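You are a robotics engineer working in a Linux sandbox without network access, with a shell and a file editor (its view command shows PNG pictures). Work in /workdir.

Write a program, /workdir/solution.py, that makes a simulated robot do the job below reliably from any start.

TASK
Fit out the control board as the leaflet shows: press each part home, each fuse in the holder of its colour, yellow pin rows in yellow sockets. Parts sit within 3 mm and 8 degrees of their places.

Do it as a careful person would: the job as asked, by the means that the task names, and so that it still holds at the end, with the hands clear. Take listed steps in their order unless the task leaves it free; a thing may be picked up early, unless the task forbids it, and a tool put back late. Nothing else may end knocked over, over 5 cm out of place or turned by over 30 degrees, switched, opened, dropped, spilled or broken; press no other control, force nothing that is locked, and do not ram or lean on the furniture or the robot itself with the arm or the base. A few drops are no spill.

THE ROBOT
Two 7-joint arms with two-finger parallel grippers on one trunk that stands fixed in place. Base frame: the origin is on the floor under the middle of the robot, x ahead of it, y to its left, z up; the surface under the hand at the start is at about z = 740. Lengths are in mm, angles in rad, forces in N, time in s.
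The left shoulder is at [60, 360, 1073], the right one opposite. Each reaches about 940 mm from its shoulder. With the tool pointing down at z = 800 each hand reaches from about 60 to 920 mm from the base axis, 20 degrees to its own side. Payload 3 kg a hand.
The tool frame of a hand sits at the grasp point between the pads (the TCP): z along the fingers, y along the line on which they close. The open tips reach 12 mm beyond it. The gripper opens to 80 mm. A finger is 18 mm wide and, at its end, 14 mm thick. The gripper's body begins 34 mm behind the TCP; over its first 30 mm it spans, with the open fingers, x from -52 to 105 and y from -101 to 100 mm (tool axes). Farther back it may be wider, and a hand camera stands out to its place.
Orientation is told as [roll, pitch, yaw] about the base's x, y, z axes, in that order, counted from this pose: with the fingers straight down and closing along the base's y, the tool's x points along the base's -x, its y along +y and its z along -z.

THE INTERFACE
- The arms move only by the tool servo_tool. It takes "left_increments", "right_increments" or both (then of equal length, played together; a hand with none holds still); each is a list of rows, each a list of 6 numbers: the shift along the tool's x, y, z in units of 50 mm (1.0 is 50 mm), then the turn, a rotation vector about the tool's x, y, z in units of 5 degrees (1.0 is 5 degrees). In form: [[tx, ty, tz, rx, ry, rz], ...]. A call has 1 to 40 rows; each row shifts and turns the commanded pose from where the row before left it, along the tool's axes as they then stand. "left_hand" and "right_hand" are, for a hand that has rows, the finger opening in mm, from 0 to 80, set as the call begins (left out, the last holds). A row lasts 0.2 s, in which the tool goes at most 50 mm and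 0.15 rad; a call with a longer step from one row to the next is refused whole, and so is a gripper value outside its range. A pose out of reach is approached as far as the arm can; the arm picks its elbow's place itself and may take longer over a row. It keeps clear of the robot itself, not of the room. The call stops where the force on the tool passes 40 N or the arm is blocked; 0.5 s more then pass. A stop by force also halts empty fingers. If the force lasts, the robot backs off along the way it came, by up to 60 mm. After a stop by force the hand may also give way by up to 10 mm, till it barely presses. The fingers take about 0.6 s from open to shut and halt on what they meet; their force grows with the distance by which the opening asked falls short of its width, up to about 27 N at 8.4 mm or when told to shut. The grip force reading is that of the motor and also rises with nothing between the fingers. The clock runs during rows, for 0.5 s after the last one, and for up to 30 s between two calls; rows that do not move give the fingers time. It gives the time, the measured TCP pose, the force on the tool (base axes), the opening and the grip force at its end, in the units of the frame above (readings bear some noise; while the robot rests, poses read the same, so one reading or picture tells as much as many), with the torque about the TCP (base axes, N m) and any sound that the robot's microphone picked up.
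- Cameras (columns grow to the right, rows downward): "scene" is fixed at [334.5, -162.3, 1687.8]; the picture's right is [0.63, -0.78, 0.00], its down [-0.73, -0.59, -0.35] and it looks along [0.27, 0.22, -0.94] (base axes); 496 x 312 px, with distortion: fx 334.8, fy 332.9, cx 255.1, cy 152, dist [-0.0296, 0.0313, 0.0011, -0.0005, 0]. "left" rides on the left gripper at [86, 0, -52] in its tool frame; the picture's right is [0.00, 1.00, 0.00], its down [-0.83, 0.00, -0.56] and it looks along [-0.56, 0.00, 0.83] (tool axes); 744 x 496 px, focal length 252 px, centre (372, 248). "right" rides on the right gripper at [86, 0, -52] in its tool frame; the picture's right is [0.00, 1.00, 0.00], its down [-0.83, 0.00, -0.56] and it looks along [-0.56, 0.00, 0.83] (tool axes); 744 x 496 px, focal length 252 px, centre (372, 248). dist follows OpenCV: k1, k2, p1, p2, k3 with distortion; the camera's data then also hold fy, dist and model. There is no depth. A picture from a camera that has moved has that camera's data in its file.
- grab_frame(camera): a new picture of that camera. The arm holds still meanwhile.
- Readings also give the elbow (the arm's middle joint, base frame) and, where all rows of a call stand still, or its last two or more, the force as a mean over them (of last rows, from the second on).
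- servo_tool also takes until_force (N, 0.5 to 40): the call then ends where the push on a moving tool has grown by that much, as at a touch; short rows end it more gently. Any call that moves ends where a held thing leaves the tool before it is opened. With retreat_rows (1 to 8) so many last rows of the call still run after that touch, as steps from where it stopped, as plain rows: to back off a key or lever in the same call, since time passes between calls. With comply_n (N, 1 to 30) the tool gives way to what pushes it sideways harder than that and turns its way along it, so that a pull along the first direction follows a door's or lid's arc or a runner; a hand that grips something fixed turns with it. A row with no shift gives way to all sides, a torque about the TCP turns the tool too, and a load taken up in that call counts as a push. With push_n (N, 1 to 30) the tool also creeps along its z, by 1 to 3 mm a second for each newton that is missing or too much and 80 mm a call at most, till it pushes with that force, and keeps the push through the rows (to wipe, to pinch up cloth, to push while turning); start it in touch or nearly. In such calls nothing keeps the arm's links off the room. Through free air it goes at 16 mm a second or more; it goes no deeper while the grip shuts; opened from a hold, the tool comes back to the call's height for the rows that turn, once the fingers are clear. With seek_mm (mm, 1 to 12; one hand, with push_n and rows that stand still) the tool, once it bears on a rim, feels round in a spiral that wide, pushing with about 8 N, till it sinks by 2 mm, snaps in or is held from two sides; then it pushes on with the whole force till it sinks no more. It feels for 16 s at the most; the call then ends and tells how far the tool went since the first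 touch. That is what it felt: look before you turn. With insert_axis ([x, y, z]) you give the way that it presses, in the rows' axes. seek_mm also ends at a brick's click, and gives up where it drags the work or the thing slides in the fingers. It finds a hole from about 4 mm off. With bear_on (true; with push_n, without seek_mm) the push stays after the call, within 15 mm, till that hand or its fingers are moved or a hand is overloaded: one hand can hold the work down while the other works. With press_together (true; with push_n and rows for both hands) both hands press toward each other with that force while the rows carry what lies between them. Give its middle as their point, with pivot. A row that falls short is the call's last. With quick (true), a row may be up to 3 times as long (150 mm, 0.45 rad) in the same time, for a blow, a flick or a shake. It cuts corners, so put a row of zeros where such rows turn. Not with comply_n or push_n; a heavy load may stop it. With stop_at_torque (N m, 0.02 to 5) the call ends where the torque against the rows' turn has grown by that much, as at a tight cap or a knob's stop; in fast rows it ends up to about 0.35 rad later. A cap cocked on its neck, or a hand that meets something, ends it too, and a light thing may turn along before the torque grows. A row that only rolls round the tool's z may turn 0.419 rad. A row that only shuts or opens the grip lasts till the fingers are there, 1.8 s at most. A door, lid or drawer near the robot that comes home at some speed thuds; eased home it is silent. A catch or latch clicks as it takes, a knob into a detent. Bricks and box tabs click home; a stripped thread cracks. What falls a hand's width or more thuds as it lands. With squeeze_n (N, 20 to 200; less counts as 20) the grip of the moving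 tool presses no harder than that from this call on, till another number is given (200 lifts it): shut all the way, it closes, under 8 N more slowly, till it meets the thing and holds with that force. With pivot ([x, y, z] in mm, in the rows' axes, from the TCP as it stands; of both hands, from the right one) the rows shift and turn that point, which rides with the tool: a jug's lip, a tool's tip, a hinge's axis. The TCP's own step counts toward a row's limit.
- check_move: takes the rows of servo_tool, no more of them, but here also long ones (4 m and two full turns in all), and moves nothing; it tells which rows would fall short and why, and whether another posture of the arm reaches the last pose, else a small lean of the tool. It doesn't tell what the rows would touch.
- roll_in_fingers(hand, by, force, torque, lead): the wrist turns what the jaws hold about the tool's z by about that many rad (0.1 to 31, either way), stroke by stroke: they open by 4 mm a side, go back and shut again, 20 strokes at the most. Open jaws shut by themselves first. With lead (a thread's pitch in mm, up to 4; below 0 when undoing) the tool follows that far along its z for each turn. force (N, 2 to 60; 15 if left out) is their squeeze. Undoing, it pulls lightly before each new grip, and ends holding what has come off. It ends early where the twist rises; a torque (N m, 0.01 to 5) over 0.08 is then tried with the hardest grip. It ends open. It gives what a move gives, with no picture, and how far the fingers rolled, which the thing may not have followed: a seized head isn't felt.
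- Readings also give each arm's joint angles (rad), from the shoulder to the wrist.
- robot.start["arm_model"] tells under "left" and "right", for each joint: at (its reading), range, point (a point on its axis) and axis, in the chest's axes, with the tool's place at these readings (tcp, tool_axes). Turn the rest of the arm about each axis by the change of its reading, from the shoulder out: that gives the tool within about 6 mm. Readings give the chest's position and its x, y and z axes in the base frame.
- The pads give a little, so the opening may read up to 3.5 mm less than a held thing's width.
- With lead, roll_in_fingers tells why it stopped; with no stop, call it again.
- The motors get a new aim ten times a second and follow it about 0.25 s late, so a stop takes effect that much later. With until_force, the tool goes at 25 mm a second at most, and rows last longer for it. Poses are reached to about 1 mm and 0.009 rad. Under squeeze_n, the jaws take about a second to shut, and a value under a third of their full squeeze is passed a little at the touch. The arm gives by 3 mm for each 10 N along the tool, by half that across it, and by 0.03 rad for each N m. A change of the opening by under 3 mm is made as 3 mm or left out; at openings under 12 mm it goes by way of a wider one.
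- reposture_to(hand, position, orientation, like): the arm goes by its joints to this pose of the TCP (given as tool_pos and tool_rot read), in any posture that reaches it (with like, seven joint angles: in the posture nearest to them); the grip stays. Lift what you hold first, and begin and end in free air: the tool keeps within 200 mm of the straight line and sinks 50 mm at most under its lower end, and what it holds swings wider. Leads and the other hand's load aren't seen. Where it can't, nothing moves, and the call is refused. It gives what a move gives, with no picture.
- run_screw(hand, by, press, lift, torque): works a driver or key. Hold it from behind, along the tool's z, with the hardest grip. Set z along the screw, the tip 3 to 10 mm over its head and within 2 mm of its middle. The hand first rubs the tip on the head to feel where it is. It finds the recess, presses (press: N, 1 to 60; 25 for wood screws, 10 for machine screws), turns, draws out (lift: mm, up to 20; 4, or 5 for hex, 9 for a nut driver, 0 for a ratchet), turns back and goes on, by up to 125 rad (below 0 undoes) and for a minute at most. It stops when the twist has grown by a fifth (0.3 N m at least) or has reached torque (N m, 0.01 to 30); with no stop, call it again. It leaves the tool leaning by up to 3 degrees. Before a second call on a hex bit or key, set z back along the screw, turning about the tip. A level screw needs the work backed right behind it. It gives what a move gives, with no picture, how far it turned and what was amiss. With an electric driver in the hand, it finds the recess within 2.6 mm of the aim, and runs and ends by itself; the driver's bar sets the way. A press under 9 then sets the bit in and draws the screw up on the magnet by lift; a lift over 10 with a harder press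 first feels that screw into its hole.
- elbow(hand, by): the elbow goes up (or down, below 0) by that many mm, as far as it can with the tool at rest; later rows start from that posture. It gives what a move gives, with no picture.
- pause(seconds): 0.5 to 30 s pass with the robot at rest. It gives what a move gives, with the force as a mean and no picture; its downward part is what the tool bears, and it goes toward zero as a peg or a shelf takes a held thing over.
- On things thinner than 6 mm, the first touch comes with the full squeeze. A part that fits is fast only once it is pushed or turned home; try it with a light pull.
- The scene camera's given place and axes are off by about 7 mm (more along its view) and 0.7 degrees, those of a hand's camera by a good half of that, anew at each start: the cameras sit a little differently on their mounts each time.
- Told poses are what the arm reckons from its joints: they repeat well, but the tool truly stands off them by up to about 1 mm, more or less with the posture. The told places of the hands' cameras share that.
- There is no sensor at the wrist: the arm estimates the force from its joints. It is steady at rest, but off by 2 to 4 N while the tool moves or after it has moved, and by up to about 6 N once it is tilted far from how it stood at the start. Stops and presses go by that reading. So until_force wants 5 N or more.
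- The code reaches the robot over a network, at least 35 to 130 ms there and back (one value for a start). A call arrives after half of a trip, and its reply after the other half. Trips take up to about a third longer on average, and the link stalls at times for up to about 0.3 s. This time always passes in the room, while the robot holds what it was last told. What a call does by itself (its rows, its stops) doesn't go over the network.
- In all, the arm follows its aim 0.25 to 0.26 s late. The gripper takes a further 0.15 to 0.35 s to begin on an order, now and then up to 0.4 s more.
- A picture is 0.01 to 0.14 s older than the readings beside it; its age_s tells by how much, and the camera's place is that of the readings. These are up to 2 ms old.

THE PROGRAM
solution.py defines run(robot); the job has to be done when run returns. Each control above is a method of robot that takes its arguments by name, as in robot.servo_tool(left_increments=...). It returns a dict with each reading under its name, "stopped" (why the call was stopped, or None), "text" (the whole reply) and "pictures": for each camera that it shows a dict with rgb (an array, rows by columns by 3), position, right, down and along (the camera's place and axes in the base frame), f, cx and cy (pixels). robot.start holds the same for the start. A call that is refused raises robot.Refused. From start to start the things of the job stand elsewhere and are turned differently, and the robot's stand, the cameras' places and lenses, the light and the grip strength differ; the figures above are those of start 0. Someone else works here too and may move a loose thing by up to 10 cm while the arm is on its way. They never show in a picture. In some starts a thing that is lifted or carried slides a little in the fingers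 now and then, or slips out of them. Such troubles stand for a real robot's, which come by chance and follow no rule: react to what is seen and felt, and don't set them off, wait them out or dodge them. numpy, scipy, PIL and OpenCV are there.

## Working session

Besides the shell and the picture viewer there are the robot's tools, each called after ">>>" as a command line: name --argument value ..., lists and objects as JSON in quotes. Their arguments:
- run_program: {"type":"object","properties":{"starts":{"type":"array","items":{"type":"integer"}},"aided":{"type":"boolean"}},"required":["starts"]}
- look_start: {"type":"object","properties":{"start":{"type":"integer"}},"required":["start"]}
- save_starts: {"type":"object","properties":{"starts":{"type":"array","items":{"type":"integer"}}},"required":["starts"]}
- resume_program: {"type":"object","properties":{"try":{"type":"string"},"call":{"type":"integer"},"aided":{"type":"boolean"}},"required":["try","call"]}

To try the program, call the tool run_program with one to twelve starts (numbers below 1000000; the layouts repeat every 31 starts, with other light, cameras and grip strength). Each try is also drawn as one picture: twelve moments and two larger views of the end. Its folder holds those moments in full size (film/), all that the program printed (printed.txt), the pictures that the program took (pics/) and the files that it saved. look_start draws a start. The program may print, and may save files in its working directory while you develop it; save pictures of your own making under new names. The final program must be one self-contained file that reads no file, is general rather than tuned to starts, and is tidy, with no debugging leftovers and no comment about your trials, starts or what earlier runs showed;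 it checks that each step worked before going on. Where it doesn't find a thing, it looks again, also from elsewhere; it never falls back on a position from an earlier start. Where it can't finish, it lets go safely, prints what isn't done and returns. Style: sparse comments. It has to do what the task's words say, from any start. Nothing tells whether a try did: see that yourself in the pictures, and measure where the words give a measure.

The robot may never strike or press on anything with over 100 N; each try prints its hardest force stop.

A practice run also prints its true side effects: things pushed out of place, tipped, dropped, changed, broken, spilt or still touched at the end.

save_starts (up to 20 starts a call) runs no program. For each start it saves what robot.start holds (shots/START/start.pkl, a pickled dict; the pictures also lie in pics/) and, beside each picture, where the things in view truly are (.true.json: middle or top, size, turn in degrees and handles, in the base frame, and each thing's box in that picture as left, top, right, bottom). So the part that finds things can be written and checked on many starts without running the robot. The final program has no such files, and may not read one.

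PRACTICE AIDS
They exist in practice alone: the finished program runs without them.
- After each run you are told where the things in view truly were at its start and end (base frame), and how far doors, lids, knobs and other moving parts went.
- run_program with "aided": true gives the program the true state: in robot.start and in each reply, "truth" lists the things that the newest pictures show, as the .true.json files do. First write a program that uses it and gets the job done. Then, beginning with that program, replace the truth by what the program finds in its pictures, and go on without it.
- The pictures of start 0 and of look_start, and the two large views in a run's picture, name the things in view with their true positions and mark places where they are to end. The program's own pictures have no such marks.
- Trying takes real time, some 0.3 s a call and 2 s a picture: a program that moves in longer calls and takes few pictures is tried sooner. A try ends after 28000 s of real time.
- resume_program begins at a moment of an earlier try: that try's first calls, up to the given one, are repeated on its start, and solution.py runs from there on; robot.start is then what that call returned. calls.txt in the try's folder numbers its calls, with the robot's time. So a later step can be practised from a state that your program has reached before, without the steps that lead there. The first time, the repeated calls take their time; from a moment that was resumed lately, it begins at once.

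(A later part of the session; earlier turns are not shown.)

```bash
cd /workdir && cat runs/022_start17/printed.txt | tail -60; tail -30 runs/022_start17/calls.txt | cut -c1-260
```

```text
140 route 0 driver 6.16 left [728. 242. 751.] 0.0
146 hover [-0.52  0.01 -0.19] 0.51 0.45
148 down [ 0.04 -0.12 -0.3  -0.08 -0.    0.48] 0.0 [-0.6 -1.   1.5]
149 grip 13.2 14.13
152 gauge left [0.37 0.08 0.86] [-0.66  2.19 -0.9 ] 0.4
153 LOST the driver is no longer at [735.  16. 829.]
Traceback (most recent call last):
  File "solution.py", line 2127, in fit_out
    self.deliver(hand, k, ends)
    ~~~~~~~~~~~~^^^^^^^^^^^^^^^
  File "solution.py", line 2117, in deliver
    self.insert(hand, k)
    ~~~~~~~~~~~^^^^^^^^^
  File "solution.py", line 2049, in insert
    seat = self.hover(hand, k)
  File "solution.py", line 2035, in hover
    n = self.choose(hand, shift(z=35) @ tools, np.where(PALM.at(tools).gap(self.scenery()) > 4, 0, np.inf))
  File "solution.py", line 989, in choose
    self.travel(hand, targets[free[k]], q[k])
    ~~~~~~~~~~~^^^^^^^^^^^^^^^^^^^^^^^^^^^^^^
  File "solution.py", line 970, in travel
    stopped = hand.swing(hand.chain.forward(nodes[b])[0][0] if b else target, nodes[b])
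  File "solution.py", line 860, in swing
    stopped = self.call("reposture_to", hand=self.name, position=told[:3, 3].tolist(),
  File "solution.py", line 810, in call
    raise Lost(part.kind, self.pose[:3, 3])
<run_path>.Lost: the driver is no longer at [735.  16. 829.]

During handling of the above exception, another exception occurred:

Traceback (most recent call last):
  File "solution.py", line 2215, in run
    t0=time.time();b.fit_out(k);report(R,b,k);checkpoint(b,f'ck{R.n}');print('ck',R.n,round(time.time()-t0))
                   ~~~~~~~~~^^^
  File "solution.py", line 2132, in fit_out
    self.look_for(lost.kind, lost.at)
    ~~~~~~~~~~~~~^^^^^^^^^^^^^^^^^^^^
  File "solution.py", line 1764, in look_for
    self.search(views + [view for view in (self.glance(hand, at, 210, yaw, 12) for yaw in (-40, 40)) if view])
    ~~~~~~~~~~~^^^^^^^^^^^^^^^^^^^^^^^^^^^^^^^^^^^^^^^^^^^^^^^^^^^^^^^^^^^^^^^^^^^^^^^^^^^^^^^^^^^^^^^^^^^^^^^
  File "solution.py", line 1745, in search
    part = self.identify(kinds, best_views(close, at) + best_views(views[:-len(close) or None], at), at)
  File "solution.py", line 1722, in identify
    guesses = [guess for kind in kinds for guess in shortlist(kind, views, things, self.board, at)]
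                                                    ~~~~~~~~~^^^^^^^^^^^^^^^^^^^^^^^^^^^^^^^^^^^^^
  File "solution.py", line 1615, in shortlist
    score, guesses = score.reshape(len(poses), -1), []
                     ^^^^^^^^^^^^^
AttributeError: 'int' object has no attribute 'reshape'
142 239.7 s servo_tool
143 243.1 s reposture_to
144 245.1 s reposture_to
145 247.2 s reposture_to
146 247.2 s grab_frame
147 248.1 s servo_tool
148 249.7 s servo_tool
149 250.8 s servo_tool
150 252.0 s servo_tool
151 254.0 s reposture_to
152 254.1 s grab_frame
153 257.8 s reposture_to
154 259.1 s servo_tool
155 261.0 s reposture_to
156 261.1 s grab_frame
157 263.4 s reposture_to
158 264.8 s reposture_to
159 264.8 s grab_frame
160 270.4 s reposture_to
161 270.4 s grab_frame
162 273.0 s reposture_to
163 273.1 s grab_frame
164 278.6 s reposture_to
165 281.5 s reposture_to
166 284.5 s reposture_to
167 284.6 s grab_frame
168 286.6 s reposture_to
169 288.0 s reposture_to
170 288.1 s grab_frame
171 295.9 s reposture_to
```

```bash
cd /workdir && cat src/00_geometry.py src/10_shapes.py src/15_models.py
```

```text
"""Fits out the control board: finds each part, turns it upright between the hands and presses it home."""
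from functools import cached_property
from itertools import product

import cv2
import numpy as np
from scipy.ndimage import maximum_filter
from scipy.optimize import least_squares
from scipy.sparse.csgraph import shortest_path
from scipy.spatial import ConvexHull
from scipy.spatial.transform import Rotation

HANDS = ("left", "right")
inv = np.linalg.inv
norm = np.linalg.norm


class Trouble(Exception):
    """A step did not work."""


class NoWay(Trouble):
    """A move is not possible, and was not made."""


class Lost(Trouble):
    """A part is not where it was thought to be."""

    def __init__(self, kind, at):
        super().__init__(f"the {kind.name} is no longer at {at.round()}")
        self.kind, self.at = kind, at


# ---------------------------------------------------------------- geometry

def frame(rot=None, at=(0, 0, 0)):
    pose = np.eye(4)
    if rot is not None:
        pose[:3, :3] = rot
    pose[:3, 3] = at
    return pose


def shift(x=0.0, y=0.0, z=0.0):
    return frame(at=(x, y, z))


def turn(x=0.0, y=0.0, z=0.0):
    """A turn by a rotation vector given in degrees."""
    return exp(np.r_[np.radians([x, y, z]), 0, 0, 0])


def exp(step):
    return frame(cv2.Rodrigues(np.array(step[:3], float))[0], step[3:6])


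def log(pose):
    return np.r_[Rotation.from_matrix(pose[:3, :3]).as_rotvec(), pose[:3, 3]]


def apart(a, b):
    """Distance in mm and angle in degrees between two poses."""
    d = log(inv(a) @ b)
    return norm(d[3:]), np.degrees(norm(d[:3]))


def apply(pose, points):
    return np.asarray(points, float) @ pose[:3, :3].T + pose[:3, 3]


def placed(pose, at):
    return frame(pose[:3, :3], at)


def between(a, b, share):
    d = log(inv(a) @ b) * share
    return a @ exp(d)


def unit(v):
    return np.asarray(v, float) / norm(v)


def align(a, b):
    """The least turn that takes direction a to direction b."""
    return frame(Rotation.align_vectors([b], [a])[0].as_matrix())


def level(pose):
    return placed(align(pose[:3, 2], (0, 0, 1)) @ pose, pose[:3, 3])


def stiffness(degrees, mm):
    """Information matrix of a pose known to so many degrees and mm about and along its axes."""
    return np.diag(np.r_[np.radians(np.broadcast_to(degrees, 3)), np.broadcast_to(mm, 3)] ** -2.0)


def carry(pose):
    """Maps a small step of frame A, in its own axes, to that of the frame at A @ pose."""
    rot, at = pose[:3, :3], pose[:3, 3]
    out = np.zeros((6, 6))
    out[:3, :3] = out[3:, 3:] = rot.T
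    out[3:, :3] = -rot.T @ np.cross(np.eye(3), at)
    return out


DOWN = turn(y=180)


# ---------------------------------------------------------------- shapes

PAINT = {
    "white": (205, 205, 205), "black": (32, 32, 34), "grey": (120, 120, 123), "steel": (150, 148, 145),
    "gold": (165, 120, 45), "yellow": (205, 170, 35), "blue": (25, 55, 150), "navy": (15, 35, 105),
    "red": (190, 45, 42), "wine": (150, 40, 42), "purple": (70, 35, 115), "green": (75, 175, 100),
    "mint": (110, 210, 140), "slate": (65, 65, 70), "copper": (150, 100, 80), "ivory": (185, 185, 187),
    "finger": (150, 150, 147), "pad": (28, 27, 26), "screen": (14, 15, 22), "wood": (175, 140, 90),
    "yellow slot": (130, 105, 15), "black slot": (14, 14, 15), "red slot": (120, 25, 22),
    "blue slot": (15, 30, 95), "ivory slot": (85, 85, 87), "mint slot": (35, 110, 60),
}
PAINTS = list(PAINT)


def block(x, y, wide, deep, z0, z1, paint):
    return [(x + i * wide / 2, y + j * deep / 2) for i, j in ((-1, -1), (1, -1), (1, 1), (-1, 1))], z0, z1, paint


def wedge(y0, y1, front, back, z0, z1, paint):
    return [(-front / 2, y0), (front / 2, y0), (back / 2, y1), (-back / 2, y1)], z0, z1, paint


def disc(x, y, radius, z0, z1, paint):
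    a = np.arange(8) * np.pi / 4 + np.pi / 8
    return np.c_[x + radius * np.cos(a), y + radius * np.sin(a)], z0, z1, paint


def merged(prisms):
    """The same prisms, with rows of pins or fins as one block."""
    rows = {}
    for outline, z0, z1, paint in prisms:
        xs = np.array(outline)[:, 0]
        rows.setdefault((xs.min(), xs.max(), z0, z1, paint), []).append(outline)
    spans = {key: np.concatenate(row)[:, 1] for key, row in rows.items()}
    return [(row[0], *key[2:]) if len(row) == 1 else
            block(np.mean(key[:2]), (spans[key].min() + spans[key].max()) / 2, key[1] - key[0], np.ptp(spans[key]), *key[2:])
            for key, row in rows.items()]


class Shape:
    """A thing built of upright prisms (outline, bottom, top, paint); a flat prism is a mark on a top."""

    def __init__(self, prisms):
        verts, self.faces, normals, owner, paints, low, high = [], [], [], [], [], [], []
        for k, (outline, z0, z1, paint) in enumerate(prisms):
            outline, n, base = np.array(outline, float), len(outline), len(verts)
            verts += [(*p, z) for z in (z0, z1) for p in outline]
            sides = [(base + n + np.arange(n), (0, 0, 1))]
            if z1 > z0:
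                sides.append((base + np.arange(n), (0, 0, -1)))
                for i in range(n):
                    j = (i + 1) % n
                    dx, dy = outline[j] - outline[i]
                    sides.append((base + np.array([i, j, n + j, n + i]), unit((dy, -dx, 0))))
            for face, normal in sides:
                self.faces.append(face)
                normals.append(normal)
                owner.append(k)
                paints.append(PAINTS.index(paint))
            low.append((*outline.min(0), z0))
            high.append((*outline.max(0), z1))
        self.verts, self.normals, self.owner = np.array(verts), np.array(normals, float), np.array(owner)
        self.low, self.high = np.array(low), np.array(high)
        self.offsets = (self.normals * self.verts[[f[0] for f in self.faces]]).sum(1)
        axis = abs(self.normals).argmax(1)
        self.tints = np.array(paints) * 6 + axis * 2 + (self.normals[np.arange(len(axis)), axis] > 0)
        self.centre = (self.verts.min(0) + self.verts.max(0)) / 2
        self.radius = norm(self.verts - self.centre, axis=1).max()
        self.below = self.high[:, None] <= self.low[None] + 1e-6
        self.orders = {}

    def order(self, eye):
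        """The faces that look toward the eye, the hindmost first."""
        under, over = eye < self.high, eye > self.low
        key = under.tobytes() + over.tobytes()
        if key not in self.orders:
            above = self.below.transpose(1, 0, 2)
            hides = ((~self.below | under[:, None]) & (~above | over[:, None])).all(2)
            meshed = ~(self.below | above).any(2)
            hides = np.where(meshed, np.tri(len(hides), k=-1, dtype=bool), hides)
            np.fill_diagonal(hides, False)
            rank = np.zeros(len(hides), int)
            for _ in rank:
                new = (hides * (rank + 1)).max(1)
                if (new == rank).all():
                    break
                rank = new
            self.orders[key] = np.argsort(rank[self.owner], kind="stable")
        faces = self.orders[key]
        return faces[(self.normals @ eye > self.offsets + 1e-3)[faces]]


# ---------------------------------------------------------------- the things of the job
# A part's origin lies in the plane on which it seats, with its pins below; a socket's lies in its top.

def headers(half, y, count, pin=0.97, long=5.62):
    prisms, (low, high) = [], CARD
    for x, paint in ((-half, "yellow"), (half, "black")):
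        prisms += [block(x, y, 1.96, count * 2.54, 0, low, paint), block(x, y, 2.35, count * 2.54, high, high + 0.6, paint)]
        prisms += [block(x, y + (k - (count - 1) / 2) * 2.54, pin, pin, -long, 0, "gold") for k in range(count)]
    return prisms


def driver(root=6.89, wide=9.17, deep=14.13, fin=1.26):
    return headers(6.35, 0, 8) + [block(0, 0, 15.5, 20.24, *CARD, "white"), block(0, 0, wide, deep, CARD[1], root, "navy")] + [
        block(0, k * (deep - fin), wide, fin, root, 15.86, "navy") for k in np.linspace(-1, 1, 6) / 2]


def radio():
    return headers(8.89, -2, 8) + [
        block(0, 0, 20.54, 25.32, *CARD, "purple"), block(0, -4.47, 13.5, 15.57, CARD[1], 7.31, "steel"),
        block(0, 7.99, 13.06, 5.03, CARD[1], CARD[1], "copper")]


def display(top=8.04):
    return headers(16.51, 0, 4) + [
        block(0, 0, 36.89, 26.4, *CARD, "wine"), block(0, 0, 28.47, 22.26, CARD[1], top, "white"),
        block(0, 0, 25.02, 17.85, top, top, "screen")]


def fuse(paint, lip=10.32):
    return [block(side * 4.69, 0, 5.21, 0.89, -6.77, 0, "steel") for side in (-1, 1)] + [
        block(0, 0, 18.5, 3.9, 0, lip, paint), block(0, 0, 18.88, 4.94, lip, 12.37, paint)]


def relay(wide=6.46, thick=1.02, long=9.02, x=5.43, top=23.29):
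    return [block(-x, 0, wide, thick, -long, 0, "gold"), block(x, 0, thick, wide, -long, 0, "gold"),
            block(0, 0, 22.63, 15.37, 0, top, "grey"), block(-8, 0, 5, 14.4, top, top, "white")]


def plug(top=13.66, deep=11.88):
    return [wedge(-3.19, 3.25, 13.68, 9.63, -8.03, 0, "green"), block(0, 0, 14.98, deep, 0, top, "green")] + [
        prism for side in (-1, 1) for prism in (disc(side * 3.85, 0, 1.71, top, top + 0.65, "steel"),
                                                block(side * 3.76, -deep / 2 - 1 / 20, 4.29, 1 / 10, 2.88, 8.01, "slate"))]


def strips(half, y, count):
    return [prism for x, paint in ((-half, "yellow"), (half, "black")) for prism in (
        block(x, y, 3.9, count * 2.54 + 1.11, -STRIP, 0, paint), block(x, y, 1.61, count * 2.54 - 0.69, 0, 0, paint + " slot"))]


def holder(paint):
    return [block(0, 0, 18.94, 8.24, -HOLDER, 0, paint)] + [
        block(side * 4.61, 0, 6.51, 1.86, 0, 0, paint + " slot") for side in (-1, 1)]


def relay_socket(x=5.51, long=14.13, wide=8.9, slot=7.44, slit=1.93):
    return [block(-x / 1 + (2 * x - wide / 2 - long / 2) / 2, 0, 2 * x - wide / 2 + long / 2, wide, -BASE, 0, "ivory"),
            block(x, 0, wide, long, -BASE, 0, "ivory"),
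            block(-x, 0, slot, slit, 0, 0, "ivory slot"), block(x, 0, slit, slot, 0, 0, "ivory slot")]


def plug_socket(outer=5.26, inner=3.45):
    return [wedge(-outer, outer, 19.8, 12.97, -SHROUD, 0, "mint"), wedge(-inner, inner, 14.46, 9.74, 0, 0, "mint slot")]


def finger(pad=9.36, root=-5.03, tip=10.34, knee=-22.23, outer=26.09, inner=17.95, half=8.31, wide=8.04):
    """Its x is the tool's y from the pad's face, its y the tool's z."""
    return [([(0, root), (pad, root), (pad, tip), (0, tip)], -half, half, "pad"),
            ([(pad, root), (14.81, root), (14.41, tip), (pad, tip)], -half, half, "finger"),
            ([(inner, knee), (outer, knee), (16.15, root), (7.95, root)], -wide, wide, "finger"),
            ([(inner, -34), (outer, -34), (outer, knee), (inner, knee)], -wide, wide, "finger"),
            ([(12, -34), (inner, -34), (inner, knee), (13, knee)], -wide, wide, "finger")]


CARD = 2.45, 4.17
STRIP, HOLDER, BASE, SHROUD = 7.65, 9.1, 9.85, 7.84
FINGER = Shape(finger())
PARTS = {"driver": driver(), "radio": radio(), "red fuse": fuse("red"), "blue fuse": fuse("blue"), "relay": relay(),
         "display": display(), "plug": plug()}

# The seats in the leaflet's order, on the board whose origin is the middle of its top face.
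SEATS = [("driver", strips(6.35, 0, 8), (-60 + 29 * k, 32, STRIP)) for k in range(4)] + [
    ("radio", strips(8.89, -2, 8), (59.94, 31.97, STRIP)),
    ("red fuse", holder("red"), (-21.17, -2.65, HOLDER)), ("blue fuse", holder("blue"), (11.84, -2.75, HOLDER)),
    ("relay", relay_socket(), (-57.7, -2.56, BASE)), ("display", strips(16.51, 0, 4), (53.91, -21.74, STRIP))] + [
    ("plug", plug_socket(), (-62.16 + 29 * k, -37.56, SHROUD)) for k in range(3)]
MARKS = [(Shape(prisms), shift(*at)) for _, prisms, at in SEATS]
MARKS += [(Shape([block(0, 0, 11.74, 11.09, 0, 0.46, "slate")]), shift(19.74, -43.87))]
MARKS += [(Shape([disc(0, 0, 2.61, 0, 1.06, "white")]), shift(x * 75.89, y * 50.89)) for x in (-1, 1) for y in (-1, 1)]

KIT_TOP, TABLE_TOP = -12.2, -26.2
NESTS = [([block(0, 0, 8.66, 18.08, 0, 10.51, "slate")], (x, y)) for x in (-234.92, -183.13) for y in (8.1, 65.91)]
NESTS += [([block(0, 0, 13.4, 23.2, 0, 10.5, "slate")], (-127.6, 66.2)),
          ([block(0, 0, 28.5, 23.2, 0, 10.5, "slate")], (-134.7, -2.6))]
NESTS += [([block(0, 0, 21.13, 7.44, 0, 7.94, "slate")], (x, 60.53)) for x in (140.1, 194.72)]
NESTS += [([block(0, side * 5.74, 23.27, 2.18, 0, 10.35, "slate") for side in (-1, 1)]
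           + [block(side * 10.72, 0, 2.32, 9, 0, 9.66, "slate") for side in (-1, 1)], (164.72, 3.63))]
NESTS += [([wedge(-6.3, 7.53, 22.47, 15.13, 0, 8.16, "slate")], (x, -59.3)) for x in (130.19, 179.63, 229.52)]
NESTS = [(Shape(prisms), shift(*at, KIT_TOP + 0.4)) for prisms, at in NESTS]
TRAY = Shape([block(0, 0, 176, 126, KIT_TOP, -2, "black")] + [
    block(x * 88, y * 61, 16, 22, KIT_TOP, y / 100, "slate") for x in (-1, 1) for y in (-1, 1)])


def fingers(width):
    """The two fingers as things in the tool's frame."""
    return [(FINGER, turn(z=yaw) @ shift(y=width / 2) @ frame(np.eye(3)[:, [1, 2, 0]])) for yaw in (0, 180)]
```

```bash
cd /workdir && cat src/20_vision.py src/30_boxes.py
```

```text
# ---------------------------------------------------------------- fitting shapes to pictures

GREY, WOOD = unit((1, 1, 1)), unit((196, 160, 108))
WARM = unit(WOOD - GREY * (WOOD @ GREY))


def paint_priors():
    colours = np.array(list(PAINT.values()), float)
    springs = []
    for colour in colours:
        along = unit(colour)
        pale = np.ones(3) - along * along.sum()
        spring = 0.04 * np.eye(3) + 1.2 * (np.eye(3) - np.outer(along, along))
        if norm(pale) > 0.2:
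            spring -= 0.85 * np.outer(unit(pale), unit(pale))
        else:
            spring -= 0.8 * np.outer(WARM, WARM)
        springs.append(spring)
    return colours, np.array(springs)


COLOURS, SPRINGS = paint_priors()
GLOSS = np.array([1 if paint in ("grey", "steel", "screen", "wood") else 0.6 for paint in PAINTS], np.float32)


def blurred(image, sigma):
    return cv2.GaussianBlur(image, (0, 0), sigma, borderType=cv2.BORDER_REPLICATE)


def strangeness(image, wooden=0.5):
    """How far each pixel's colour is from that of the grey table (wooden 0), the kit board (1) or either."""
    light, warmth = image @ GREY, image @ WARM
    limit = light * (WOOD @ WARM) / (WOOD @ GREY)
    excess = warmth - np.clip(warmth, np.where(wooden > 0.99, 0.5, -0.25) * limit, np.where(wooden < 0.01, 0.5, 1.9) * limit)
    off = np.maximum(abs(image @ np.cross(GREY, WARM)) - 0.03 * light, 0)
    return np.hypot(excess, off).astype(np.float32)


def lattice(pose, xs, ys):
    x, y = np.meshgrid(xs, ys)
    return apply(pose, np.stack([x, y, 0 * x], -1))


class View:
    """A picture with the pose of its camera; things that stand in it are listed as (shape, pose)."""

    def __init__(self, image, pose, focal, centre, blur=1.0, things=()):
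        self.image, self.pose, self.focal, self.centre = image, pose, focal, np.array(centre, float)
        self.blur, self.things = blur, list(things)

    def project(self, points):
        p = apply(inv(self.pose), points)
        return p[..., :2] / np.maximum(p[..., 2:], 1.0) * self.focal + self.centre

    def sees(self, point, border=15):
        u, v = self.project(point)
        return border < u < self.image.shape[1] - border and border < v < BODY_ROW - border

    def sample(self, points, image=None):
        """What the picture, or a map of the same size, shows at a grid of points; NaN where it shows nothing."""
        uv = self.project(points).astype(np.float32) - 0.5
        image = (self.image if image is None else image)[:BODY_ROW]
        return cv2.remap(image, uv[..., 0], uv[..., 1], cv2.INTER_LINEAR, borderValue=(np.nan,) * 3)

    def covered(self, things, border):
        mask = np.zeros(self.image.shape[:2], np.uint8)
        for shape, pose in things:
            points = apply(pose, shape.verts)
            if apply(inv(self.pose), points)[:, 2].min() > 5:
                for k in np.unique(shape.owner):
                    corners = np.concatenate([shape.faces[f] for f in np.flatnonzero(shape.owner == k)])
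                    cv2.fillConvexPoly(mask, cv2.convexHull(self.project(points[corners]).astype(np.int32)), 1)
        return cv2.dilate(mask, np.ones((2 * border + 1,) * 2)) > 0

    def ground(self, plane):
        """For each pixel, where its ray meets the x-y plane of a frame."""
        camera = inv(plane) @ self.pose
        rows, cols = np.indices(self.image.shape[:2], np.float32)
        rays = np.dstack([(np.dstack([cols, rows]) + 0.5 - self.centre) / self.focal, np.ones_like(rows)]) @ camera[:3, :3].T
        return camera[:2, 3] - rays[..., :2] * camera[2, 3] / np.minimum(rays[..., 2:], -1e-3)


BODY_ROW = 440  # below this row a hand camera sees its own gripper
ECHO = 16  # neighbouring pixels err alike, so about this many count as one


class Patch:
    """A window of a view, in which a shape is drawn and compared with what the camera saw."""

    def __init__(self, view, shape, points, border=8, step=1, fine=3, things=None, plain=0.0, strict=0.05, lead=None):
        uv = view.project(points)
        low = np.maximum(np.floor(uv.min(0)) - border, 0).astype(int)
        high = np.minimum(np.ceil(uv.max(0)) + border, (view.image.shape[1], BODY_ROW)).astype(int)
        self.w, self.h = w, h = np.maximum(high - low, 0) // step
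        self.empty = min(w, h) < 6
        if self.empty:
            return
        self.view, self.shape, self.step, self.fine, self.strict = view, shape, step, fine, strict
        crop = view.image[low[1]:low[1] + h * step, low[0]:low[0] + w * step]
        self.image = blurred(cv2.resize(crop, (w, h), interpolation=cv2.INTER_AREA), 0.6)
        self.blur = np.hypot(view.blur / step, 0.6)
        self.focal = view.focal * fine / step
        self.centre = (view.centre - low) * fine / step - 0.5
        self.cell = (np.arange(h * fine)[:, None] // fine * w + np.arange(w * fine) // fine).astype(np.int32)
        self.to_camera, self.lead = inv(view.pose), np.eye(4) if lead is None else lead
        self.scale = 9 + 0.09 * float(np.median(self.image.mean(2)))
        self.backdrop = np.zeros(self.cell.shape, np.int32)
        self.depth = np.zeros(self.cell.shape, np.float32)
        tints = [-1]
        for k, (thing, pose) in enumerate(view.things if things is None else things):
            middle = apply(self.to_camera @ pose, thing.centre)
            slant = np.hypot(1, middle[:2] / max(middle[2], 1))
            span = thing.radius * slant * view.focal / max(middle[2] - thing.radius, 1)
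            if (abs(view.project(apply(pose, thing.centre)) - (low + high) / 2) > (high - low) / 2 + span).any():
                continue
            labels, planes = self.draw(thing, self.to_camera @ pose)
            rows, cols = np.nonzero(labels)
            face = labels[rows, cols].astype(int) - 1
            near = self.nearness(planes[face], rows, cols)
            keep = near > self.depth[rows, cols]
            rows, cols = rows[keep], cols[keep]
            self.depth[rows, cols] = near[keep]
            self.backdrop[rows, cols] = face[keep] + len(tints)
            tints += list(thing.tints + 6 * len(PAINTS) * (k + 1))
        self.first = len(tints)
        self.hidden = bool(self.depth.any())
        kinds, self.group = np.unique(np.r_[tints, shape.tints], return_inverse=True)
        self.paint = kinds // 6 % len(PAINTS)
        self.gloss = GLOSS[self.paint] if step < 3 else np.maximum(GLOSS[self.paint] * 2 - 1.2, 0)
        self.floor = (self.paint == PAINTS.index("wood")) | (kinds < 0)
        self.gloss[self.floor] = 1
        wood = (self.floor & (kinds > 0))[self.group[self.backdrop]].astype(np.float32)
        wooden = cv2.blur(cv2.resize(wood, (w, h), interpolation=cv2.INTER_AREA), (1 + 6 // step | 1,) * 2)
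        self.strange = plain * np.minimum(strangeness(self.image, wooden), 3 * self.scale) ** 2

    def draw(self, shape, pose):
        rot, at = pose[:3, :3], pose[:3, 3]
        p = shape.verts @ rot.T + at
        uv = p[:, :2] / np.maximum(p[:, 2:], 5.0) * self.focal + self.centre
        uv = np.round(uv * 16).astype(np.int32)
        labels = np.zeros(self.cell.shape, np.uint16)
        if p[:, 2].min() > 5:
            for k in shape.order(-at @ rot):
                cv2.fillConvexPoly(labels, uv[shape.faces[k]], int(k) + 1, cv2.LINE_8, 4)
        normals = shape.normals @ rot.T
        reach = shape.offsets + normals @ at
        return labels, normals / np.where(abs(reach) < 1e-3, 1e-3, reach)[:, None]

    def nearness(self, planes, rows, cols):
        x, y = (cols - self.centre[0]) / self.focal, (rows - self.centre[1]) / self.focal
        return planes[:, 0] * x + planes[:, 1] * y + planes[:, 2]

    def colours(self, cover, groups, wanted, weight):
        """Colours of the face groups: those that explain the picture best while keeping near their paint."""
        n = len(groups)
        springs = SPRINGS[self.paint[groups]] * (self.strict * cover.sum(0) * ~self.floor[groups] + 1)[:, None, None]
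        paints = COLOURS[self.paint[groups]]
        pull = np.einsum("kij,kj->ki", springs, paints)
        weighted = cover.T * weight
        system = np.zeros((3 * n + 1, 3 * n + 1))
        system[:-1, :-1] = np.kron(weighted @ cover, np.eye(3))
        index = np.arange(3 * n).reshape(n, 3)
        system[index[:, :, None], index[:, None, :]] += springs
        system[:-1, -1] = system[-1, :-1] = -pull.ravel()
        system[-1, -1] = (pull * paints).sum() + 1e-3
        answer = np.linalg.solve(system, np.r_[(weighted @ wanted).ravel(), 0])
        colours = answer[:-1].reshape(n, 3)
        off = colours - answer[-1] * paints
        return colours.astype(np.float32), np.einsum("ki,kij,kj->", off, springs, off)

    def gain(self, pose):
        """The share of the misfit that the shape at this pose takes away."""
        return 1 - self.compare(pose, False)[0] / self.compare(None, False)[0]

    def compare(self, pose, slope=True):
        """The misfit at this pose and, with slope, its normal equations for a step in the shape's axes."""
        w, h, fine = self.w, self.h, self.fine
        seen = shift(z=-1000) if pose is None else self.to_camera @ pose @ self.lead
        labels, planes = self.draw(self.shape, seen)
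        if self.hidden:
            rows, cols = np.nonzero((labels > 0) & (self.depth > 0))
            behind = self.nearness(planes[labels[rows, cols] - 1], rows, cols) < self.depth[rows, cols]
            labels[rows[behind], cols[behind]] = 0
        tags = self.group[np.where(labels > 0, labels + (self.first - 1), self.backdrop)]
        groups = np.flatnonzero(np.bincount(np.r_[0, tags.ravel()]))
        self.area = np.count_nonzero(labels) / fine ** 2
        slope = slope and self.area >= 3
        index = np.zeros(len(self.paint), np.int32)
        index[groups] = np.arange(len(groups))
        tags, n = index[tags], len(groups)
        cover = np.bincount((self.cell * n + tags).ravel(), minlength=w * h * n).astype(np.float32)
        cover = blurred(cover.reshape(h, w, n) / fine ** 2, self.blur).reshape(h, w, n)
        bare = cover[..., :1]
        clear = np.clip(cv2.erode(bare, np.ones((3, 3))) * 10 - 9, 0, 1)
        sure = (clear / (1 + self.strange / 40) + 1e-7).astype(np.float32)[..., None]
        stack = np.concatenate([self.image * sure, sure], 2)
        wide = cv2.resize(blurred(cv2.resize(stack, None, fx=0.25, fy=0.25, interpolation=cv2.INTER_AREA), 2), (w, h))
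        stack = blurred(stack, 2.0) + 0.02 * wide
        ground = (stack[..., :3] / stack[..., 3:]).reshape(-1, 3)
        uncovered = cover.reshape(-1, n) @ self.floor[groups]
        cover, bare = cover.reshape(-1, n)[:, 1:], bare.reshape(-1, 1)
        wanted = self.image.reshape(-1, 3) - bare * ground
        weight = np.ones(w * h, np.float32)
        inside = np.clip(cover.max(1, initial=0, keepdims=True) * 10 - 9, 0, 1)
        gloss = cover @ self.gloss[groups[1:], None] / (blurred(inside.reshape(h, w), 2).reshape(-1, 1) + 0.1)
        for _ in range(2):
            colours, strain = self.colours(cover, groups[1:], wanted, weight)
            miss = wanted - cover @ colours
            miss -= gloss * blurred((miss * inside).reshape(h, w, 3), 2).reshape(-1, 3)
            size = (miss * miss).sum(1) / (3 * self.scale ** 2)
            weight = 1 / np.sqrt(1 + size)
        self.miss = miss
        cost = (2 / weight - 2).sum() + (strain + uncovered @ self.strange.ravel()) / (3 * self.scale ** 2)
        if not slope:
            return cost, np.zeros((6, 6)), np.zeros(6)

        # Each step between two drawn samples is a bit of edge that moves with the nearer surface.
        palette = np.r_[np.zeros((1, 3), np.float32), colours]
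        span = 1 / np.maximum(apply(seen, self.shape.centre)[2] + np.array([1, -1]) * self.shape.radius, 5)
        cells, values = [], []
        for axis, (dr, dc) in enumerate(((0, 1), (1, 0))):
            rows, cols = np.nonzero(tags[dr:, dc:] != tags[:h * fine - dr, :w * fine - dc])
            near, moves, shades = [], [], []
            for r, c in ((rows, cols), (rows + dr, cols + dc)):
                face = labels[r, c].astype(int)
                own = np.clip(self.nearness(planes[face - 1], r, c), *span)
                near.append(np.where(face > 0, own, self.depth[r, c]))
                moves.append(face > 0)
                shades.append(np.where(tags[r, c, None] > 0, palette[tags[r, c]], ground[self.cell[r, c]]))
            keep = np.where(near[0] > near[1], moves[0], moves[1])
            rows, cols, close = rows[keep], cols[keep], np.maximum(*near)[keep, None]
            ray = np.c_[(cols - self.centre[0]) / self.focal, (rows - self.centre[1]) / self.focal, np.ones(len(rows))]
            push = (np.eye(3)[axis] - ray[:, axis, None] * np.eye(3)[2]) * close * self.focal @ seen[:3, :3]
            lever = (ray / close - seen[:3, 3]) @ seen[:3, :3]
            flow = np.c_[np.cross(lever, push), push]
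            values.append(((shades[0] - shades[1])[keep, :, None] * flow[:, None]).reshape(-1, 18))
            cells.append(self.cell[rows, cols])
        spots = (np.concatenate(cells)[:, None] * 18 + np.arange(18)).ravel()
        change = np.bincount(spots, np.concatenate(values).ravel(), w * h * 18).astype(np.float32)
        change = blurred(change.reshape(h, w, 18) / fine ** 2, self.blur).reshape(-1, 6)
        weighted = change.T * (np.repeat(weight, 3) / (3 * self.scale ** 2))
        link = carry(self.lead)
        return cost, link.T @ (weighted @ change) @ link, link.T @ (weighted @ miss.ravel())


def fit(patches, pose, prior, slack=0.0, rounds=12):
    """Moves a pose till the patches match. prior is (pose, information); each view may be off by slack mm.

    Returns the pose, its misfit and the information that the pictures gave on it."""
    patches = [p for p in patches if not p.empty]
    centre, spring = prior[0], prior[1] * ECHO
    views = list(dict.fromkeys(p.view for p in patches))
    n = 6 + 3 * len(views)
    give = ECHO * max(slack, 1e-3) ** -2
    offsets, best, gain = np.zeros((len(views), 3)), None, 1.0
    for _ in range(rounds + 1):
        system, pull = np.diag(np.r_[np.zeros(6), np.full(n - 6, give)]), np.r_[np.zeros(6), -give * offsets.ravel()]
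        away = log(inv(pose) @ centre)
        cost = away @ spring @ away + give * (offsets ** 2).sum()
        for patch in patches:
            k = views.index(patch.view)
            misfit, square, slope = patch.compare(pose @ shift(*offsets[k]))
            link = np.eye(6, n)
            link[3:, 6 + 3 * k:9 + 3 * k] = np.eye(3)
            system += link.T @ square @ link
            pull += link.T @ slope
            cost += misfit
        if best is None or cost < best[1]:
            known = system[:6, :6] - system[:6, 6:] @ np.linalg.solve(system[6:, 6:], system[6:, :6])
            system[:6, :6] += spring
            pull[:6] += spring @ away
            step = np.linalg.solve(system + 0.002 * np.diag(np.diag(system)), pull)
            best, gain = (pose, cost, known, offsets), min(gain * 1.5, 2.0)
            if max(abs(step[:3]).max() * 15, abs(step[3:]).max()) < 0.01:
                break
        else:
            gain /= 3
            if gain < 0.15:
                break
        pose = best[0] @ exp(gain * step[:6])
        offsets = best[3] + gain * step[6:].reshape(-1, 3)
    return best[:3]


# ---------------------------------------------------------------- keeping clear

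class Boxes:
    """Boxes with rounded edges; poses may have a leading axis for many placements of the same set."""

    def __init__(self, poses, sizes):
        self.poses, self.sizes = np.asarray(poses, float), np.asarray(sizes, float)

    @staticmethod
    def spanning(*spans):
        """Each span is x0, x1, y0, y1, z0, z1 and perhaps a radius that is added all round."""
        spans = np.array([(*span, 0)[:7] for span in spans], float)
        low, high = spans[:, 0:6:2], spans[:, 1:6:2]
        return Boxes([shift(*middle) for middle in (low + high) / 2], np.c_[abs(high - low) / 2, spans[:, 6]])

    @staticmethod
    def around(shape):
        """The solids of a shape; rows of pins and fins count as one."""
        rows = {}
        for low, high in zip(shape.low, shape.high):
            if high[2] > low[2]:
                rows.setdefault((low[0], high[0], low[2], high[2]), []).extend((low[1], high[1]))
        return Boxes.spanning(*((x0, x1, min(ys), max(ys), z0, z1) for (x0, x1, z0, z1), ys in rows.items()))

    @staticmethod
    def joined(sets):
        lead = np.broadcast_shapes(*(s.poses.shape[:-3] for s in sets))
        poses = [np.broadcast_to(s.poses, lead + s.poses.shape[-3:]) for s in sets]
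        sizes = [np.broadcast_to(s.sizes, lead + s.sizes.shape[-2:]) for s in sets]
        return Boxes(np.concatenate(poses, -3), np.concatenate(sizes, -2))

    def __add__(self, other):
        return Boxes.joined([self, other])

    def __getitem__(self, index):
        return Boxes(self.poses[index], self.sizes[index] if self.sizes.ndim > 2 else self.sizes)

    def at(self, pose):
        return Boxes(np.asarray(pose)[..., None, :, :] @ self.poses, self.sizes)

    def grown(self, margin):
        return Boxes(self.poses, self.sizes + (0, 0, 0, margin))

    def gap(self, other, cap=30.0):
        """For each placement, no more than the true distance between the two sets, and at most cap."""
        both = self + other
        k = self.poses.shape[-3]
        poses, sizes = both.poses.reshape(-1, *both.poses.shape[-3:]), both.sizes.reshape(-1, *both.sizes.shape[-2:])
        reach = norm(sizes[..., :3], axis=-1) + sizes[..., 3]
        middles = poses[..., :3, 3].astype(np.float32)
        spread = norm(middles[:, :k, None] - middles[:, None, k:], axis=-1)
        n, i, j = np.nonzero(spread - reach[:, :k, None] - reach[:, None, k:] < cap)
        a, b, ha, hb = poses[n, i], poses[n, j + k], sizes[n, i], sizes[n, j + k]
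        line = b[:, :3, 3] - a[:, :3, 3]
        t, s = np.einsum("nij,ni->nj", a[:, :3, :3], line), np.einsum("nij,ni->nj", b[:, :3, :3], line)
        rough = np.maximum(norm(np.maximum(abs(t) - ha[:, :3], 0), axis=1) - norm(hb[:, :3], axis=1),
                           norm(np.maximum(abs(s) - hb[:, :3], 0), axis=1) - norm(ha[:, :3], axis=1))
        rims = ha[:, 3] + hb[:, 3]
        near = rough - rims < cap
        n, a, b, ha, hb, t, s, rough, rims = (v[near] for v in (n, a, b, ha[:, :3], hb[:, :3], t, s, rough, rims))
        rot = a[:, :3, :3].transpose(0, 2, 1) @ b[:, :3, :3]
        size, p, q = abs(rot), [1, 2, 0], [2, 0, 1]
        faces = np.c_[abs(t) - ha - (size * hb[:, None]).sum(2), abs(s) - hb - (size * ha[..., None]).sum(1)]
        edges = (abs(t[:, q, None] * rot[:, p] - t[:, p, None] * rot[:, q]) - ha[:, p, None] * size[:, q]
                 - ha[:, q, None] * size[:, p] - hb[:, None, p] * size[..., q] - hb[:, None, q] * size[..., p])
        length = np.sqrt(np.maximum(1 - rot * rot, 0))
        edges = np.where(length > 0.01, edges / np.maximum(length, 0.01), -1e9).reshape(-1, 9)
        out = np.full(len(poses), float(cap))
        np.minimum.at(out, n, np.c_[faces, edges, np.where(rough > 0, rough, -1e9)].max(1) - rims)
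        return out.reshape(both.poses.shape[:-3])


PALM = Boxes.spanning((-16, 16, -97, 97, -110, -38, 4), (-52, -17, -17, 17, -83, -44), (17, 112, -16, 16, -90, -47),
                      (-4, 4, -4, 4, -245, -150, 47))


PAD_HALF, PAD_ROOT, PAD_TIP = 9.0, -5.0, 12.5
STANDOFF = 32.0


def finger_boxes(narrow, wide=None, swept=False):
    """The room that the fingers take at any opening from narrow to wide; swept adds the pads' way in."""
    inner = np.asarray(narrow, float)[..., None] / 2
    outer = inner if wide is None else np.asarray(wide, float)[..., None] / 2
    half, y0, y1, z0, z1 = np.array([(PAD_HALF, 0, 14.5, -34 if swept else PAD_ROOT, PAD_TIP), (9.5, 7, 20.5, -13, -5),
                                     (10.5, 9, 26.5, -34, -13)] * 2).T
    y0, y1 = np.broadcast_arrays(y0 + inner, y1 + outer)
    poses, sizes = np.tile(np.eye(4), y0.shape + (1, 1)), np.zeros(y0.shape + (4,))
    poses[..., 1, 3], poses[..., 2, 3] = (y0 + y1) / 2 * np.repeat([1, -1], 3), (z0 + z1) / 2
    sizes[..., 0], sizes[..., 1], sizes[..., 2] = half, (y1 - y0) / 2, (z1 - z0) / 2
    return Boxes(poses, sizes)
```

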